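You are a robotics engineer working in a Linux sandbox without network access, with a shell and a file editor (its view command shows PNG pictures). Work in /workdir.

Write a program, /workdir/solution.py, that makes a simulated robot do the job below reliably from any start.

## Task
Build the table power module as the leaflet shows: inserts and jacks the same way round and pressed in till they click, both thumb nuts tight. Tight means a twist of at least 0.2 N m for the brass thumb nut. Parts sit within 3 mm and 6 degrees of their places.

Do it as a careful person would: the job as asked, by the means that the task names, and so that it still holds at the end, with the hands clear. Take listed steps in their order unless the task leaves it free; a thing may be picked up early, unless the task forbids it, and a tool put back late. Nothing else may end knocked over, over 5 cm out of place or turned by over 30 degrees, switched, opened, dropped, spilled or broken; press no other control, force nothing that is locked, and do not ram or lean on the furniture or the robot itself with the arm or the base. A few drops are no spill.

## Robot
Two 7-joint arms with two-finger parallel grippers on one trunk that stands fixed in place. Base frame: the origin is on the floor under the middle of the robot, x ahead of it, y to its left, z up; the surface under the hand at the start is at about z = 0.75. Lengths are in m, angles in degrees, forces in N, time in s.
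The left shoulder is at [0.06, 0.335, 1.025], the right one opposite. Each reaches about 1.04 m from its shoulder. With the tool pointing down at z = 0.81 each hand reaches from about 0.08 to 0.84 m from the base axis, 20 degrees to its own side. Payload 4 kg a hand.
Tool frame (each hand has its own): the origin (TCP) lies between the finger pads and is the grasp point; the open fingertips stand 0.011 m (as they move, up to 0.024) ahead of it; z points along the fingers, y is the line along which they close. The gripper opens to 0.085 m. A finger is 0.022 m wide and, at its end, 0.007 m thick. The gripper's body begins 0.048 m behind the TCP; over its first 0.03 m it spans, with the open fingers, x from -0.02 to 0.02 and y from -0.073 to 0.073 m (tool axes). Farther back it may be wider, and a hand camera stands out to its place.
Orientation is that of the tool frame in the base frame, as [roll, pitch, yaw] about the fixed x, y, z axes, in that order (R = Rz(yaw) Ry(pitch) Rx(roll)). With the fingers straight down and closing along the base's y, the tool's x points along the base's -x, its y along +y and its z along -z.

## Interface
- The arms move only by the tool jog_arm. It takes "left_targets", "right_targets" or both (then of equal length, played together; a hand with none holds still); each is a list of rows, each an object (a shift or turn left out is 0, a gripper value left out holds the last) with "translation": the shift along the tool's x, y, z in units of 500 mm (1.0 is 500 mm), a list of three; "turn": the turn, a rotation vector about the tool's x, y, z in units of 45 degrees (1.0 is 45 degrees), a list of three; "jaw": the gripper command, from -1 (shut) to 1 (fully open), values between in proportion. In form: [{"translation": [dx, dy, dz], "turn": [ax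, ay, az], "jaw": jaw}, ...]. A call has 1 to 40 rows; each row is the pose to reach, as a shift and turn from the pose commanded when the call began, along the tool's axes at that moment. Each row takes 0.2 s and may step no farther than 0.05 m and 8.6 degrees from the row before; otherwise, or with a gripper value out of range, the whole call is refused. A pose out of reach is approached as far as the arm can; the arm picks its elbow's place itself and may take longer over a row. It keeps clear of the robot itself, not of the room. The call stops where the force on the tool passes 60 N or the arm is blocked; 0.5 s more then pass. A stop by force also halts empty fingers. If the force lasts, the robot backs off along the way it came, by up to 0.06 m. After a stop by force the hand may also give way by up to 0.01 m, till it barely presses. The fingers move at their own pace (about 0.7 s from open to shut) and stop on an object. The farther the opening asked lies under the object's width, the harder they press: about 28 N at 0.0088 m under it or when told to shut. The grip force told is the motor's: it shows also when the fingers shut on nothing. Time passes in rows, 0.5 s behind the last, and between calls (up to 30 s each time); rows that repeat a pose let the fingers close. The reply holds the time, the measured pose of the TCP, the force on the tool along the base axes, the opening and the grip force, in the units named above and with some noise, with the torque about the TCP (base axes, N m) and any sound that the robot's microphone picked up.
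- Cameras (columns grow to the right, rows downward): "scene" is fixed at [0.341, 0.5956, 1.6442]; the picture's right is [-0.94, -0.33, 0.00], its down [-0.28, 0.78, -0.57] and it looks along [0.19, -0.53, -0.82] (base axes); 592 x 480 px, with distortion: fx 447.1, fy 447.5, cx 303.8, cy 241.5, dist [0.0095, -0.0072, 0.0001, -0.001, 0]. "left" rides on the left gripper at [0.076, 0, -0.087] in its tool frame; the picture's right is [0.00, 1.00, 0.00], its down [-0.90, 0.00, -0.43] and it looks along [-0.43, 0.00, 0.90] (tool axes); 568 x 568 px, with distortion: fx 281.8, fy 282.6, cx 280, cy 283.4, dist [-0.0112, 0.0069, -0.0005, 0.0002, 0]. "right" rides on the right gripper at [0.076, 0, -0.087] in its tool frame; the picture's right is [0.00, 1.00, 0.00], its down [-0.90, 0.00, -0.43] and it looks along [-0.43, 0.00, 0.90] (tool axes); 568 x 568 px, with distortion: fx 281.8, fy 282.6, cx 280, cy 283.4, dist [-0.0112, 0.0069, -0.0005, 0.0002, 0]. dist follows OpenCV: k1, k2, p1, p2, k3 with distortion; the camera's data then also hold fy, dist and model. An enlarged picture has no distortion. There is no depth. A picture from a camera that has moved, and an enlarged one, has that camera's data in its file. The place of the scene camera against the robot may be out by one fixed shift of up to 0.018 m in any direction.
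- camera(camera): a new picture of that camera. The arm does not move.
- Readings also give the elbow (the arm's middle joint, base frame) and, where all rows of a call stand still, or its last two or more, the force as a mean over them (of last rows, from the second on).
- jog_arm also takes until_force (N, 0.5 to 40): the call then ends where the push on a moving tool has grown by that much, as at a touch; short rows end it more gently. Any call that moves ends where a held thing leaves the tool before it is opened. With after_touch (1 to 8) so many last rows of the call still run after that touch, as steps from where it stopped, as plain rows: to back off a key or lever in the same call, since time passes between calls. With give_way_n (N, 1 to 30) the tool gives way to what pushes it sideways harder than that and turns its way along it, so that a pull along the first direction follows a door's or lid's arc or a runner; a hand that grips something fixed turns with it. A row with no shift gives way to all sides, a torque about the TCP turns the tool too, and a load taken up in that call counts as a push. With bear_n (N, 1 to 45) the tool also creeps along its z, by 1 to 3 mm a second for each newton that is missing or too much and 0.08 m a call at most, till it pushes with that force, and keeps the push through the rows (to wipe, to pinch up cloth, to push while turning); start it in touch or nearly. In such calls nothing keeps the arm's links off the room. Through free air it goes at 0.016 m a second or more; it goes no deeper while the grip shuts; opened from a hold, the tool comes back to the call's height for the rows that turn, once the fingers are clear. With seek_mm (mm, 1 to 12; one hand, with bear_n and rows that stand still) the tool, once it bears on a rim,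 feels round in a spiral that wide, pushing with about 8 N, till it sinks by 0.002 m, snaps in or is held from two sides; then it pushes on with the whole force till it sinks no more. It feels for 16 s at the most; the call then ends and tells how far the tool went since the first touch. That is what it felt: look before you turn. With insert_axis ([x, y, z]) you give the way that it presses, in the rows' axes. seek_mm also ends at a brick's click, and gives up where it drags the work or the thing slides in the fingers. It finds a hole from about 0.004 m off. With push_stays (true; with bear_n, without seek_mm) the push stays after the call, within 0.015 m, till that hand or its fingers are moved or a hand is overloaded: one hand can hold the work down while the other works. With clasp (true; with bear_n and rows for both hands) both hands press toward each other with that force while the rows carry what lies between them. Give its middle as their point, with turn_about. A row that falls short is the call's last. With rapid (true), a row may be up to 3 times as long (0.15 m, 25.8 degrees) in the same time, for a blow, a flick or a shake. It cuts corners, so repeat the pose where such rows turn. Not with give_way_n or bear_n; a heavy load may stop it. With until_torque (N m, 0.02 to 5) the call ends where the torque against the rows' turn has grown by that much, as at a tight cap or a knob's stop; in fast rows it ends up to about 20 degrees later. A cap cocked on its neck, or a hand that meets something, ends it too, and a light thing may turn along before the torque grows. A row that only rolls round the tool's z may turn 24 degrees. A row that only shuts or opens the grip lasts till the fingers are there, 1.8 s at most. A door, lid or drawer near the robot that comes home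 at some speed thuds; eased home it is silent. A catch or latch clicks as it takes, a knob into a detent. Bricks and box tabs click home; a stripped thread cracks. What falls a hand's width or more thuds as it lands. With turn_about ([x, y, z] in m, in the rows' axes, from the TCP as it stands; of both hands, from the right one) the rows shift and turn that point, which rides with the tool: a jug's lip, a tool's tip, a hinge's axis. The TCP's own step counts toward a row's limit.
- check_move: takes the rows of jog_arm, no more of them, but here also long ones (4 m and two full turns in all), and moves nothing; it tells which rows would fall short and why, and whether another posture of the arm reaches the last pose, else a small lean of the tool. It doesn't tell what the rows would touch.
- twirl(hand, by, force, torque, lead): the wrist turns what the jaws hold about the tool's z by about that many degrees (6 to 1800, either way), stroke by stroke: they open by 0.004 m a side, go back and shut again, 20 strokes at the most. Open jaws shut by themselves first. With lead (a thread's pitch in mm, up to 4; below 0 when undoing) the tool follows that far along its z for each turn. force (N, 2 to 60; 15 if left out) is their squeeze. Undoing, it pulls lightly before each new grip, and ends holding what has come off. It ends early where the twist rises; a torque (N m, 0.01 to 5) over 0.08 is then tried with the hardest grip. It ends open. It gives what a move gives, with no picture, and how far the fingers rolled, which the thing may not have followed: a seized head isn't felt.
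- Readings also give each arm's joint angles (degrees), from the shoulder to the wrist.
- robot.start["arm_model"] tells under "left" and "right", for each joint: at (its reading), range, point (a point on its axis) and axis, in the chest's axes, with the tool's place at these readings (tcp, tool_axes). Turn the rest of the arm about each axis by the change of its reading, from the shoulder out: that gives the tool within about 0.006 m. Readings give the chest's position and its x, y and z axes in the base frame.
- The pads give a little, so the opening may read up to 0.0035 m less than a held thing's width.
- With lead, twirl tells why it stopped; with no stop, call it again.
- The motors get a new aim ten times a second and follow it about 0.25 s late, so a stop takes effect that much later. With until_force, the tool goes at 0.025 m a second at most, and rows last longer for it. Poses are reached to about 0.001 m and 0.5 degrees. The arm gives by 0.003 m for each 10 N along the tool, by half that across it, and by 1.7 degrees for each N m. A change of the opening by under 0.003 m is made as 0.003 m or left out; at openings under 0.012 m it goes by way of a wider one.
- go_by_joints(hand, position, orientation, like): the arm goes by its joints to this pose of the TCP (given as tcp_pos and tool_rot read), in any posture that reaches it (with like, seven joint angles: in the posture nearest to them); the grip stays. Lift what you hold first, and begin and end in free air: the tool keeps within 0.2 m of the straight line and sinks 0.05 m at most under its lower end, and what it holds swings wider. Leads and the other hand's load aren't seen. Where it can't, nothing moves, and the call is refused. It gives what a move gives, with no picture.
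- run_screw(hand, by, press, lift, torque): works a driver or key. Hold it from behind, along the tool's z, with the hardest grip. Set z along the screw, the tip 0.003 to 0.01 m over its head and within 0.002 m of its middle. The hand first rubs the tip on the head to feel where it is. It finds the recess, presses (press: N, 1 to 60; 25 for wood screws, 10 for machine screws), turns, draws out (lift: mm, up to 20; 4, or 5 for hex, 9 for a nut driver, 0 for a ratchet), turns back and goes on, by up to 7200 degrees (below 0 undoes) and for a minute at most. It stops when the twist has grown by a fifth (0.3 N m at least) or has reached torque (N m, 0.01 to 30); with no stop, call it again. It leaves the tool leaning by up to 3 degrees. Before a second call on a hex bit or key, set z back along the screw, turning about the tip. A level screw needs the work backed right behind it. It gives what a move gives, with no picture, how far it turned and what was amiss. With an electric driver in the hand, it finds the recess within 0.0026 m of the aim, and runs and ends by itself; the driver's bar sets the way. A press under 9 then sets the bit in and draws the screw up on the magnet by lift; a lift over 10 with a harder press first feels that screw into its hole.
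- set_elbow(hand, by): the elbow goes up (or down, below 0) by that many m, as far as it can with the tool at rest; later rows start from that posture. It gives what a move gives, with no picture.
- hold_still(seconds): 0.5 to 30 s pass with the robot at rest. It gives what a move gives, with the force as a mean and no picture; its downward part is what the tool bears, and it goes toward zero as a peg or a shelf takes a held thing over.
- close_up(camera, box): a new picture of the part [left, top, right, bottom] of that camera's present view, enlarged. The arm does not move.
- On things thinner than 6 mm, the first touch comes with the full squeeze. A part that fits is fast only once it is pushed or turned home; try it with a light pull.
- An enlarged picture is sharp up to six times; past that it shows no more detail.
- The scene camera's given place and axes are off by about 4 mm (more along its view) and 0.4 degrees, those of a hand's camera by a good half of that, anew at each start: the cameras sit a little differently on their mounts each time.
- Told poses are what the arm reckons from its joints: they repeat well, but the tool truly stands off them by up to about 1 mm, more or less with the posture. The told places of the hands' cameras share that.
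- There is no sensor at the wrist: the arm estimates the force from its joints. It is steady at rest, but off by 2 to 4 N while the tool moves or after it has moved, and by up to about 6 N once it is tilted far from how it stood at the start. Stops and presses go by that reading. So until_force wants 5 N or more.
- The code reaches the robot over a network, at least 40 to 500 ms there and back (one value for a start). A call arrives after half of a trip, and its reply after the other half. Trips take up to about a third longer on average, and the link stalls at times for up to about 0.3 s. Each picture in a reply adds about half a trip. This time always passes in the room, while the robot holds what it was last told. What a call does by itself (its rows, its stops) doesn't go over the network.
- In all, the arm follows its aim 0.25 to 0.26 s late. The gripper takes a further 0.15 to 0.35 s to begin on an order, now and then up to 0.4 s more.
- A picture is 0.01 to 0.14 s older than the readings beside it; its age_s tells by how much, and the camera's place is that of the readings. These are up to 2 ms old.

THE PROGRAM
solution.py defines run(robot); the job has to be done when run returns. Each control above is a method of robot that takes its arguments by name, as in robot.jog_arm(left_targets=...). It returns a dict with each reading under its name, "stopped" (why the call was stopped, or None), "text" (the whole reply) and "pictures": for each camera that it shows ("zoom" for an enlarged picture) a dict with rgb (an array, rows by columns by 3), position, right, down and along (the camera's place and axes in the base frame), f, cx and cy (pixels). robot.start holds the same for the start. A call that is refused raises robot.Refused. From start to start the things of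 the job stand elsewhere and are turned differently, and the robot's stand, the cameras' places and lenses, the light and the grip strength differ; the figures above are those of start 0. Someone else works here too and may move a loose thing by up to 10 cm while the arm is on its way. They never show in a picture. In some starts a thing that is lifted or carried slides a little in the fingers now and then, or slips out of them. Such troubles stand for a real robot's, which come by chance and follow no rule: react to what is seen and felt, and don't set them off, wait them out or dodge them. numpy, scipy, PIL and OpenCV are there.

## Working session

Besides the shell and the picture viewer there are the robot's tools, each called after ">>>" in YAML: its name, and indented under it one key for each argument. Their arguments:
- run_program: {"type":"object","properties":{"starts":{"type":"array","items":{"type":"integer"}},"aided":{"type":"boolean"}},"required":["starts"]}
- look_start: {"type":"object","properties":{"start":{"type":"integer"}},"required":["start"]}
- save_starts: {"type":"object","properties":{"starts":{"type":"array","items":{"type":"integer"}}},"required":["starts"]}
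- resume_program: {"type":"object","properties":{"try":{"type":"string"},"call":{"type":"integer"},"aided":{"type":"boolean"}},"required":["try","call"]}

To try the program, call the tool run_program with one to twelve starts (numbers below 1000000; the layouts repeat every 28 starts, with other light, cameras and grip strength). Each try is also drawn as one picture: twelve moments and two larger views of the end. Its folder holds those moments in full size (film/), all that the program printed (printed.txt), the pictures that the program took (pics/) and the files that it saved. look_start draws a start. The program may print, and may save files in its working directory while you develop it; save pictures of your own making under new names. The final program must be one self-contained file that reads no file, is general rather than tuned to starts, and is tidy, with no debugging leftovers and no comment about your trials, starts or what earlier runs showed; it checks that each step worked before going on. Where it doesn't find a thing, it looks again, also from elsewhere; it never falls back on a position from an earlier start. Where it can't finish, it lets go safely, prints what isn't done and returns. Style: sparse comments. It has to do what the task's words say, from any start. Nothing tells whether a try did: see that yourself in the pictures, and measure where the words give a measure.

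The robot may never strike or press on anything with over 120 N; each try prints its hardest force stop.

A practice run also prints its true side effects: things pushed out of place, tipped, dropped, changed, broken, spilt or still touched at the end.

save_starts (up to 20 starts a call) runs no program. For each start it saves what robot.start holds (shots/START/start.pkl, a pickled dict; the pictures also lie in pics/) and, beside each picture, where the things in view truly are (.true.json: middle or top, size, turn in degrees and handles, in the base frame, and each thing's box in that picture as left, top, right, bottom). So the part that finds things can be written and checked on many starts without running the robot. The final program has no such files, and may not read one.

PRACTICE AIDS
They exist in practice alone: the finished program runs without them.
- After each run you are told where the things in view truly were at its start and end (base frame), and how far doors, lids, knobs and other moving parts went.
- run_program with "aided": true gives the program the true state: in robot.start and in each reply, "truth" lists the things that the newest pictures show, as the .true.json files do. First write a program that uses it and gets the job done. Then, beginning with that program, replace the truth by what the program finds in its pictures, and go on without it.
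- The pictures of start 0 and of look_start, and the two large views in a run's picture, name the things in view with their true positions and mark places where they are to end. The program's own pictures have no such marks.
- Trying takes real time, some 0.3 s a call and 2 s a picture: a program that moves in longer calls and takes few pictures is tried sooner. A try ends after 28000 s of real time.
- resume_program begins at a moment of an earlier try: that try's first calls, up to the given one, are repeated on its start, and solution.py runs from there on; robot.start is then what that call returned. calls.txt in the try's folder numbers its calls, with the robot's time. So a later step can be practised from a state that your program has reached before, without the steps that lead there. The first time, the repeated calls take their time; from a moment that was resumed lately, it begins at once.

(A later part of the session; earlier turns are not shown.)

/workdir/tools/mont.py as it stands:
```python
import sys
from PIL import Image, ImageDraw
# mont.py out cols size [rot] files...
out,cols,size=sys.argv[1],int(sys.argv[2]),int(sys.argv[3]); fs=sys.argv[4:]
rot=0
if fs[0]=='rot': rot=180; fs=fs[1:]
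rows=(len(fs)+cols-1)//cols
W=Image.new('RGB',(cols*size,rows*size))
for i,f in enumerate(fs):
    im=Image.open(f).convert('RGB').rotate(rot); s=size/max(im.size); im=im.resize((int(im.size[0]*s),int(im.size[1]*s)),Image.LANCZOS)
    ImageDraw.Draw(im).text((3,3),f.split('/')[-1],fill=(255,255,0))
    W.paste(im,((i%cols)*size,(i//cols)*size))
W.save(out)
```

>>> resume_program:
  try: "010_start28"
  call: 26
  aided: true

```text
start 28: the program ran to its end; ended at 301 s after 53 calls; force stops 0; side effects: pm nut0 is still touched; picture: runs/013_start28/film.png
truly, at the start (base frame, m): face frame middle [0.492, 0.05, 0.764], turned -90.0 degrees; switch insert middle [0.698, 0.12, 0.777], turned -63.0 degrees; socket insert middle [0.632, 0.375, 0.777], turned -59.0 degrees; socket insert middle [0.763, 0.309, 0.775], turned -55.0 degrees; socket insert middle [0.523, 0.315, 0.777], turned -121.0 degrees; charger insert middle [0.531, 0.446, 0.777], turned 119.0 degrees; data insert middle [0.674, -0.275, 0.777], turned 29.0 degrees; yellow data jack middle [0.631, -0.346, 0.765], turned -116.0 degrees; green data jack middle [0.497, -0.265, 0.765], turned -60.0 degrees; brass thumb nut middle [0.461, 0.384, 0.765], turned -110.0 degrees; brass thumb nut middle [0.607, -0.191, 0.765], turned -131.0 degrees; power module channel middle [0.607, 0.059, 0.791], turned -90.0 degrees; green work board middle [0.597, 0.05, 0.754], turned -90.0 degrees
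truly, at the end (base frame, m): face frame middle [0.608, 0.05, 0.802], turned -90.0 degrees; switch insert middle [0.698, 0.12, 0.777], turned -63.0 degrees; socket insert middle [0.632, 0.375, 0.777], turned -59.0 degrees; socket insert middle [0.764, 0.309, 0.775], turned -55.0 degrees; socket insert middle [0.523, 0.315, 0.777], turned -121.0 degrees; charger insert middle [0.531, 0.446, 0.777], turned 119.0 degrees; data insert middle [0.674, -0.275, 0.777], turned 29.0 degrees; yellow data jack middle [0.631, -0.346, 0.765], turned -114.0 degrees; green data jack middle [0.497, -0.265, 0.765], turned -35.0 degrees; brass thumb nut middle [0.607, 0.214, 0.815], turned 158.0 degrees; brass thumb nut middle [0.607, -0.191, 0.765], turned -131.0 degrees; power module channel middle [0.607, 0.059, 0.791], turned -90.0 degrees; green work board middle [0.597, 0.05, 0.754], turned -90.0 degrees; power module leaflet middle [0.857, 0.05, 0.883], turned -90.0 degrees; used paper cup middle [1.016, 0.174, 0.796], turned -111.0 degrees
.0 25.2 Tz 0.01 0.0252 30.8 []
open 241.8 -18.0 25.2 Tz 0.06 0.036 0.1 []
TRUTH ([0.607, 0.214, 0.815], 176.0, 0, [0.808, 0.823]) [([0.607, 0.059, 0.791], -90.0, 0, [0.758, 0.824])]
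shut 244.1 -18.0 25.2 Tz 0.06 0.0252 31.3 []
T0.45 246.6 -33.6 38.2 Tz 0.09 0.0252 31.1 []
  rest 248.5 -33.8 38.5 Tz -0.23 0.0252 30.4 []
open 250.2 -34.3 38.9 Tz -0.19 0.036 0.1 []
TRUTH ([0.607, 0.214, 0.815], 164.0, 0, [0.808, 0.823]) [([0.607, 0.059, 0.791], -90.0, 0, [0.758, 0.824])]
shut 252.5 -34.3 38.9 Tz -0.24 0.0252 30.9 []
step0.5 253.6 -34.3 39.0 Tz 0.06 0.0252 31.3 []
step0.5 254.7 -34.6 39.2 Tz -0.07 0.0252 30.0 []
step0.5 255.8 -35.3 39.7 Tz 0.18 0.0252 30.6 []
step0.5 256.9 -35.6 40.0 Tz 0.05 0.0252 30.3 []
open 258.6 -36.2 40.5 Tz -0.06 0.036 0.1 []
TRUTH ([0.607, 0.214, 0.815], 163.0, 0, [0.808, 0.823]) [([0.607, 0.059, 0.791], -90.0, 0, [0.758, 0.824])]
shut 260.9 -36.1 40.5 Tz -0.1 0.0252 30.7 []
step1 262.1 -36.5 40.8 Tz 0.26 0.0252 30.7 []
step1 263.2 -37.7 41.8 Tz 0.34 0.0256 31.0 []
step1 264.3 -38.4 42.3 Tz 0.4 0.0256 31.0 []
step1 265.4 -39.6 43.2 Tz 0.26 0.0256 30.9 []
open 267.1 -40.2 43.7 Tz -0.1 0.0364 0.1 []
TRUTH ([0.607, 0.214, 0.815], 161.0, 0, [0.808, 0.823]) [([0.607, 0.059, 0.791], -90.0, 0, [0.758, 0.824])]
shut 269.6 -40.1 43.7 Tz -0.1 0.0256 30.7 []
step8 270.7 -47.7 49.9 Tz 0.06 0.026 30.7 []
step8 271.8 -56.0 56.6 Tz 0.0 0.0256 31.0 []
step8 272.9 -63.7 62.9 Tz 0.06 0.0252 30.9 []
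step8 274.0 -71.4 70.0 Tz 0.37 0.0256 31.1 []
open 275.9 -72.1 70.6 Tz -0.14 0.0364 0.1 []
TRUTH ([0.607, 0.214, 0.815], 160.0, 0, [0.808, 0.823]) [([0.607, 0.059, 0.791], -90.0, 0, [0.758, 0.824])]
shut 280.2 -0.2 26.1 Tz -0.05 0.0256 30.6 []
fast 281.8 -60.4 63.8 Tz 0.07 0.0256 31.0 []
open 283.5 -60.4 64.1 Tz -0.04 0.0364 0.1 []
TRUTH ([0.607, 0.214, 0.815], 157.0, 0, [0.808, 0.823]) [([0.607, 0.059, 0.791], -90.0, 0, [0.758, 0.824])]
twirl 60 0.5 292.0 [0.6072, 0.2142, 0.8327] [-179.7, 0.2, -120.2] [-0.13, -0.38, -0.13] 0.0384 ['fingers rolled: 60.0', 'strokes: 1']
TRUTH ([0.607, 0.214, 0.815], 157.0, 0, [0.808, 0.823]) [([0.607, 0.059, 0.791], -90.0, 0, [0.758, 0.824])]
shut 294.3 -120.2 102.8 Tz -0.21 0.0256 30.9 []
undo 295.4 -119.2 101.9 Tz -0.55 0.0256 30.5 []
undo 296.6 -117.6 100.5 Tz -0.54 0.0256 30.7 []
undo 297.7 -116.3 99.4 Tz -0.54 0.0256 31.0 []
undo 298.8 -114.6 98.0 Tz -0.22 0.026 30.9 []
undo 299.9 -113.2 96.8 Tz -0.03 0.026 31.0 []
TRUTH ([0.607, 0.214, 0.815], 158.0, 0, [0.808, 0.823]) [([0.607, 0.059, 0.791], -90.0, 0, [0.758, 0.824])]
```

```bash
cd /workdir/runs; d=$(ls | tail -1); cat $d/printed.txt | cut -c1-200 | head -26
```

```text
twirl 420 0.3 224.3 [0.607, 0.2145, 0.8337] [-179.7, -0.1, -80.2] [0.29, -0.07, -0.11] 0.038 ['fingers rolled: 420.0', 'strokes: 4']
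TRUTH ([0.607, 0.214, 0.815], 175.0, 0, [0.808, 0.823]) [([0.607, 0.059, 0.791], -90.0, 0, [0.758, 0.824])]
shut 228.8 -8.1 16.9 Tz -0.05 0.026 30.2 []
T0.2 230.2 -10.3 18.7 Tz -0.19 0.0256 30.8 ['stopped in row 3 ']
  rest 232.1 -10.3 18.7 Tz -0.13 0.0256 30.7 []
open 233.8 -10.3 18.7 Tz -0.12 0.0364 0.1 []
TRUTH ([0.607, 0.214, 0.815], 176.0, 0, [0.808, 0.823]) [([0.607, 0.059, 0.791], -90.0, 0, [0.758, 0.824])]
shut 236.1 -10.3 18.7 Tz -0.13 0.0256 31.0 []
T0.3 238.1 -18.2 25.3 Tz 0.05 0.0252 30.3 ['stopped in row 5 ']
  rest 240.1 -18.0 25.2 Tz 0.01 0.0252 30.8 []
open 241.8 -18.0 25.2 Tz 0.06 0.036 0.1 []
TRUTH ([0.607, 0.214, 0.815], 176.0, 0, [0.808, 0.823]) [([0.607, 0.059, 0.791], -90.0, 0, [0.758, 0.824])]
shut 244.1 -18.0 25.2 Tz 0.06 0.0252 31.3 []
T0.45 246.6 -33.6 38.2 Tz 0.09 0.0252 31.1 []
  rest 248.5 -33.8 38.5 Tz -0.23 0.0252 30.4 []
open 250.2 -34.3 38.9 Tz -0.19 0.036 0.1 []
TRUTH ([0.607, 0.214, 0.815], 164.0, 0, [0.808, 0.823]) [([0.607, 0.059, 0.791], -90.0, 0, [0.758, 0.824])]
shut 252.5 -34.3 38.9 Tz -0.24 0.0252 30.9 []
step0.5 253.6 -34.3 39.0 Tz 0.06 0.0252 31.3 []
step0.5 254.7 -34.6 39.2 Tz -0.07 0.0252 30.0 []
step0.5 255.8 -35.3 39.7 Tz 0.18 0.0252 30.6 []
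step0.5 256.9 -35.6 40.0 Tz 0.05 0.0252 30.3 []
open 258.6 -36.2 40.5 Tz -0.06 0.036 0.1 []
TRUTH ([0.607, 0.214, 0.815], 163.0, 0, [0.808, 0.823]) [([0.607, 0.059, 0.791], -90.0, 0, [0.758, 0.824])]
shut 260.9 -36.1 40.5 Tz -0.1 0.0252 30.7 []
step1 262.1 -36.5 40.8 Tz 0.26 0.0252 30.7 []
```

```bash
cd /workdir; ls; ls tools runs shots | head -80; cat tools/lib0.py
```

```text
pics
runs
shots
solution.py
start0
tools
view
runs:
003_start0
004_start0
005_start0
006_start0
007_start0
009_start0
009_start28
009_start56
009_start84
010_start0
010_start28
010_start56
010_start84
011_start28
012_start28
013_start28

shots:
0
1
10
11
12
13
14
15
16
17
18
19
2
20
21
22
23
24
25
26
27
28
3
4
5
56
6
7
8
84
9

tools:
lib0.py
mont.py
rect.py
summ.py
import numpy as np, cv2, pickle, json
from scipy.spatial.transform import Rotation as Rot
def rpy(a): return Rot.from_euler('xyz',a,degrees=True).as_matrix()
def Rz(a): return Rot.from_euler('z',a,degrees=True).as_matrix()
def Ry(a): return Rot.from_euler('y',a,degrees=True).as_matrix()
def Rx(a): return Rot.from_euler('x',a,degrees=True).as_matrix()
DOWN=np.diag([-1.,1,-1])
CAMP=np.array([0.076,0,-0.087])
class Bot:
    wide=30
    def __init__(s,robot):
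        s.r=robot; s.last=robot.start; s.n=0; s.cmd={h:s.pose(h) for h in ('left','right')}; s.quiet=False
    def pose(s,h): return np.array(s.last[h+'_tcp_pos']),rpy(s.last[h+'_tool_rot'])
    def rows(s,h,p,R,jaw=None,step=0.045,ang=8,hold=0):
        p0,R0=s.cmd[h]
        t=R0.T@(np.array(p)-p0); w=Rot.from_matrix(R0.T@R).as_rotvec(degrees=True)
        n=int(max(1,np.ceil(np.linalg.norm(t)/step),np.ceil(np.linalg.norm(w)/ang)))
        rows=[]
        for i in list(range(1,n+1))+[n]*hold:
            r={'translation':list(map(float,t*i/n/0.5)),'turn':list(map(float,w*i/n/45))}
            if jaw is not None: r['jaw']=float(jaw)
            rows.append(r)
        return rows
    def move(s,h,p,R,jaw=None,step=0.045,ang=8,hold=0,**k):
        rows=s.rows(h,p,R,jaw,step,ang,hold)
        s.last=s.r.jog_arm(**{h+'_targets':rows[:40]},**k)
        s.cmd[h]=(np.array(p,float),R)
        if s.last['stopped'] or len(rows)>40 or 'bear_n' in k or 'give_way_n' in k or 'out of reach' in s.last['text']: s.cmd[h]=s.pose(h)
        if len(rows)>40 and not s.last['stopped']: return s.move(h,p,R,jaw,step,ang,hold,**k)
        q,Q=s.pose(h)
        L=s.last
        if not s.quiet or extra(L): print(h[0],np.round(q*1000,1),'e',np.round((q-p)*1000,1),round(np.degrees(Rot.from_matrix(Q.T@R).magnitude()),1),'F',L[h+'_ft_force'],'w',L[h+'_grip_width'],L[h+'_grip_force'],[e[:s.wide] for e in extra(L)] or '')
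        return s.last
    def save(s,name,pic):
        cv2.imwrite(name+'.png',pic['rgb'][:,:,::-1]); pickle.dump(pic,open(name+'.pkl','wb'))
    def shot(s,h,name):
        r=s.r.camera(camera=h); p=r['pictures'][h]; s.save(name,p); return p
    def zoom(s,h,box,name):
        r=s.r.close_up(camera=h,box=[int(b) for b in box]); p=r['pictures']['zoom']; s.save(name,p); return p
def project(pic,P):
    d=np.array(P)-pic['position']; z=d@pic['along']
    return np.stack([pic['cx']+pic['f']*(d@pic['right'])/z,pic['cy']+pic.get('fy',pic['f'])*(d@pic['down'])/z],-1)
def tip(w): return 0.011+np.sqrt(0.0575**2-(w/2-0.0055)**2)-0.044
def jaw(w): return float(np.clip(w/0.085*2-1,-1,1))
def extra(r):
    std=('stops so','clock','left_','right_','chest','left joints','right joints')
    return [l for l in r['text'].split('\n') if not l.startswith(std)]
def truth(r,name): return [(t['centre'],t['yaw'],t['tilt'],t['foot_top_z']) for t in r.get('truth',[]) if t['name']==name]
```

View /workdir/start0/pics/000_scene.png

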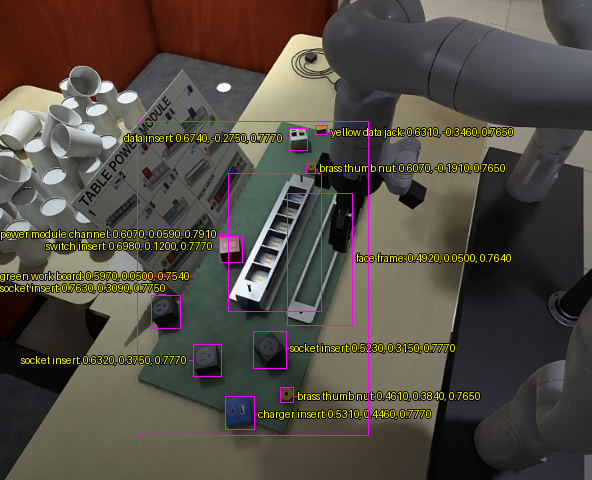

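```bash
cd /workdir; ls runs/004_start0 runs/006_start0 runs/007_start0 runs/010_start84 view; cat tools/summ.py; ls shots/0 shots/0/pics; python3 -c "
import json
d=json.load(open('shots/0/pics/000_scene.true.json'))
print(json.dumps(d)[:2500])"
```

```text
runs/004_start0:
calls.txt
ch_a.pkl
ch_a.png
ch_a_full.pkl
ch_a_full.png
ch_b.pkl
ch_b.png
ch_b_full.pkl
ch_b_full.png
ch_top.pkl
ch_top.png
ch_top_full.pkl
ch_top_full.png
chg_a.pkl
chg_a.png
chg_a_full.pkl
chg_a_full.png
chg_top.pkl
chg_top.png
chg_top_full.pkl
chg_top_full.png
chl_a.pkl
chl_a.png
chl_a_full.pkl
chl_a_full.png
chl_top.pkl
chl_top.png
chl_top_full.pkl
chl_top_full.png
data_a.pkl
data_a.png
data_a_full.pkl
data_a_full.png
data_top.pkl
data_top.png
data_top_full.pkl
data_top_full.png
film
film.png
fr_a.pkl
fr_a.png
fr_a_full.pkl
fr_a_full.png
fr_top.pkl
fr_top.png
fr_top_full.pkl
fr_top_full.png
gj_a.pkl
gj_a.png
gj_a_full.pkl
gj_a_full.png
gj_b.pkl
gj_b.png
gj_b_full.pkl
gj_b_full.png
gj_top.pkl
gj_top.png
gj_top_full.pkl
gj_top_full.png
nut_a.pkl
nut_a.png
nut_a_full.pkl
nut_a_full.png
nut_top.pkl
nut_top.png
nut_top_full.pkl
nut_top_full.png
pics
printed.txt
sock_a.pkl
sock_a.png
sock_a_full.pkl
sock_a_full.png
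sock_top.pkl
sock_top.png
sock_top_full.pkl
sock_top_full.png
sockt_a.pkl
sockt_a.png
sockt_a_full.pkl
sockt_a_full.png
solution.py
sw_a.pkl
sw_a.png
sw_a_full.pkl
sw_a_full.png
sw_top.pkl
sw_top.png
sw_top_full.pkl
sw_top_full.png
yj_a.pkl
yj_a.png
yj_a_full.pkl
yj_a_full.png
yj_b.pkl
yj_b.png
yj_b_full.pkl
yj_b_full.png
yj_top.pkl
yj_top.png
yj_top_full.pkl
yj_top_full.png

runs/006_start0:
calls.txt
film
film.png
held.pkl
held.png
heldz.pkl
heldz.png
hover.pkl
hover.png
in.pkl
in.png
out.pkl
out.png
pics
printed.txt
solution.py

runs/007_start0:
calls.txt
film
film.png
fr_down.pkl
fr_down.png
fr_hover.pkl
fr_hover.png
fr_hover2.pkl
fr_hover2.png
nut_hover.pkl
nut_hover.png
nut_hoverz.pkl
nut_hoverz.png
nut_onz.pkl
nut_onz.png
nut_t0.pkl
nut_t0.png
nut_t1.pkl
nut_t1.png
nut_t2.pkl
nut_t2.png
pics
printed.txt
solution.py

runs/010_start84:
calls.txt
film
film.png
j_end.pkl
j_end.png
j_endz.pkl
j_endz.png
j_held.pkl
j_held.png
j_heldz.pkl
j_heldz.png
j_hover.pkl
j_hover.png
j_hoverz.pkl
j_hoverz.png
j_inz.pkl
j_inz.png
j_pre.pkl
j_pre.png
j_scene.pkl
j_scene.png
pics
printed.txt
solution.py

view:
a.png
b.png
scenes0.png
scenes1.png
import json,sys,pickle
import numpy as np
import matplotlib
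shots/0:
pics
start.pkl

shots/0/pics:
000_left.json
000_left.png
000_left.true.json
000_right.json
000_right.png
000_right.true.json
000_scene.json
000_scene.png
000_scene.true.json
{"time_s": 0.0, "things": [{"name": "face frame", "centre": [0.492, 0.05, 0.764], "size": [0.364, 0.058, 0.012], "yaw": -90.0, "tilt": 0, "foot_top_z": [0.758, 0.77], "box": [287, 193, 352, 325]}, {"name": "switch insert", "centre": [0.698, 0.12, 0.777], "size": [0.045, 0.045, 0.038], "yaw": -63.0, "tilt": 0, "foot_top_z": [0.758, 0.796], "box": [219, 236, 242, 262]}, {"name": "socket insert", "centre": [0.632, 0.375, 0.777], "size": [0.045, 0.045, 0.038], "yaw": -59.0, "tilt": 0, "foot_top_z": [0.758, 0.796], "box": [193, 344, 221, 376]}, {"name": "socket insert", "centre": [0.763, 0.309, 0.775], "size": [0.045, 0.045, 0.038], "yaw": -55.0, "tilt": 13, "foot_top_z": [0.75, 0.8], "box": [151, 295, 180, 328]}, {"name": "socket insert", "centre": [0.523, 0.315, 0.777], "size": [0.045, 0.045, 0.038], "yaw": -121.0, "tilt": 0, "foot_top_z": [0.758, 0.796], "box": [253, 331, 286, 368]}, {"name": "charger insert", "centre": [0.531, 0.446, 0.777], "size": [0.045, 0.045, 0.038], "yaw": 119.0, "tilt": 0, "foot_top_z": [0.758, 0.796], "box": [225, 396, 254, 429]}, {"name": "data insert", "centre": [0.674, -0.275, 0.777], "size": [0.045, 0.045, 0.038], "yaw": 29.0, "tilt": 0, "foot_top_z": [0.758, 0.796], "box": [289, 128, 307, 150]}, {"name": "yellow data jack", "centre": [0.631, -0.346, 0.765], "size": [0.015, 0.017, 0.028], "yaw": -116.0, "tilt": 90, "foot_top_z": [0.758, 0.773], "box": [315, 125, 327, 134]}, {"name": "green data jack", "centre": [0.497, -0.265, 0.765], "size": [0.015, 0.017, 0.028], "yaw": -60.0, "tilt": 90, "foot_top_z": [0.758, 0.773]}, {"name": "brass thumb nut", "centre": [0.461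, 0.384, 0.765], "size": [0.026, 0.026, 0.015], "yaw": -110.0, "tilt": 0, "foot_top_z": [0.758, 0.773], "box": [280, 387, 293, 402]}, {"name": "brass thumb nut", "centre": [0.607, -0.191, 0.765], "size": [0.026, 0.026, 0.015], "yaw": -131.0, "tilt": 0, "foot_top_z": [0.758, 0.773], "box": [306, 163, 315, 173]}, {"name": "power module channel", "centre": [0.607, 0.059, 0.791], "size": [0.382, 0.096, 0.066], "yaw": -90.0, "tilt": 0, "foot_top_z": [0.758, 0.824], "box": [228, 173, 321, 311]}, {"name": "green work board", "centre": [0.597, 0.05, 0.754], "size": [0.8, 0.31, 0.008], "yaw": -90.0, "tilt": 0, "foot_top_z": [0.75, 0.758], "box": [137, 121, 368, 435]}]}
```

```bash
cd /workdir; python3 -c "
import pickle
d=pickle.load(open('shots/0/start.pkl','rb'))
print(d.keys())
print(d['arm_model'])
p=d['pictures']['left']
print({k:v for k,v in p.items() if k!='rgb'})
"
```

```text
dict_keys(['stopped', 'text', 'clock', 'left_tcp_pos', 'left_tool_rot', 'left_ft_force', 'left_torque', 'left_grip_width', 'left_grip_force', 'left_joint angles', 'left_elbow', 'right_tcp_pos', 'right_tool_rot', 'right_ft_force', 'right_torque', 'right_grip_width', 'right_grip_force', 'right_joint angles', 'right_elbow', 'chest position', 'chest axes', 'pictures', 'arm_model'])
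{'left': {'at': [-0.9, 12.98, -29.01, 87.28, 6.35, 81.51, 151.64], 'range': [[-175.0, 175.0], [-126.0, 126.0], [-175.0, 175.0], [2.0, 145.0], [-175.0, 175.0], [-117.0, 117.0], [-175.0, 175.0]], 'point': [[0.06, 0.33, -0.1284], [0.0599, 0.3354, 0.0], [0.1071, 0.3425, 0.205], [0.1514, 0.3376, 0.4107], [0.3297, 0.2339, 0.3802], [0.4217, 0.1838, 0.3643], [0.4213, 0.1839, 0.1968]], 'axis': [[0.0, 0.0, -1.0], [-0.0157, 0.9999, 0.0], [0.2246, 0.0035, 0.9745], [0.4588, 0.8819, -0.1089], [0.8694, -0.4708, -0.1499], [0.4762, 0.8793, 0.0005], [-0.0017, 0.0015, -1.0]], 'slides': [False, False, False, False, False, False, False], 'tcp': [0.4211, 0.1841, 0.0548], 'tool_axes': [[-1.0, 0.0015, 0.0017], [0.0015, 1.0, 0.0015], [-0.0017, 0.0015, -1.0]]}, 'right': {'at': [-22.92, 32.68, -61.29, 84.93, 28.85, 79.3, 140.2], 'range': [[-175.0, 175.0], [-126.0, 126.0], [-175.0, 175.0], [2.0, 145.0], [-175.0, 175.0], [-117.0, 117.0], [-175.0, 175.0]], 'point': [[0.06, -0.33, -0.1284], [0.0579, -0.335, 0.0], [0.16, -0.3851, 0.1771], [0.2615, -0.4246, 0.3572], [0.4158, -0.2888, 0.3219], [0.4956, -0.222, 0.3024], [0.4958, -0.2218, 0.1349]], 'axis': [[0.0, 0.0, 1.0], [0.3894, 0.9211, 0.0], [-0.4973, 0.2102, -0.8417], [-0.4929, 0.7299, 0.4735], [-0.7551, -0.6293, 0.1839], [-0.6403, 0.7681, -0.0008], [-0.0018, -0.0005, 1.0]], 'slides': [False, False, False, False, False, False, False], 'tcp': [0.4961, -0.2217, -0.0071], 'tool_axes': [[-1.0, -0.0002, -0.0018], [-0.0003, 1.0, 0.0005], [0.0018, 0.0005, -1.0]]}}
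{'position': array([0.3455, 0.1839, 1.1675]), 'right': array([0.0021, 1.    , 0.0011]), 'down': array([ 0.9035, -0.0023,  0.4285]), 'along': array([ 4.285e-01,  1.000e-04, -9.035e-01]), 'f': 281.8, 'cx': 280.0, 'cy': 283.4, 'fy': 282.6, 'dist': array([-0.0112,  0.0069, -0.0005,  0.0002,  0.    ]), 'model': 'radial', 'age_s': 0.119}
```

```bash
cd /workdir; python3 tools/mont.py view/a.png 4 400 runs/004_start0/{chg_a,chg_top,data_a,data_top,sock_a,sock_top,sw_a,sw_top,gj_a,gj_b,yj_a,yj_top,nut_a,nut_top,ch_top,fr_top}.png; python3 tools/mont.py view/b.png 3 568 runs/004_start0/{chg_a_full,data_top_full,ch_top_full,chl_a_full,fr_top_full,gj_a_full}.png
```

```text
(no output)
```

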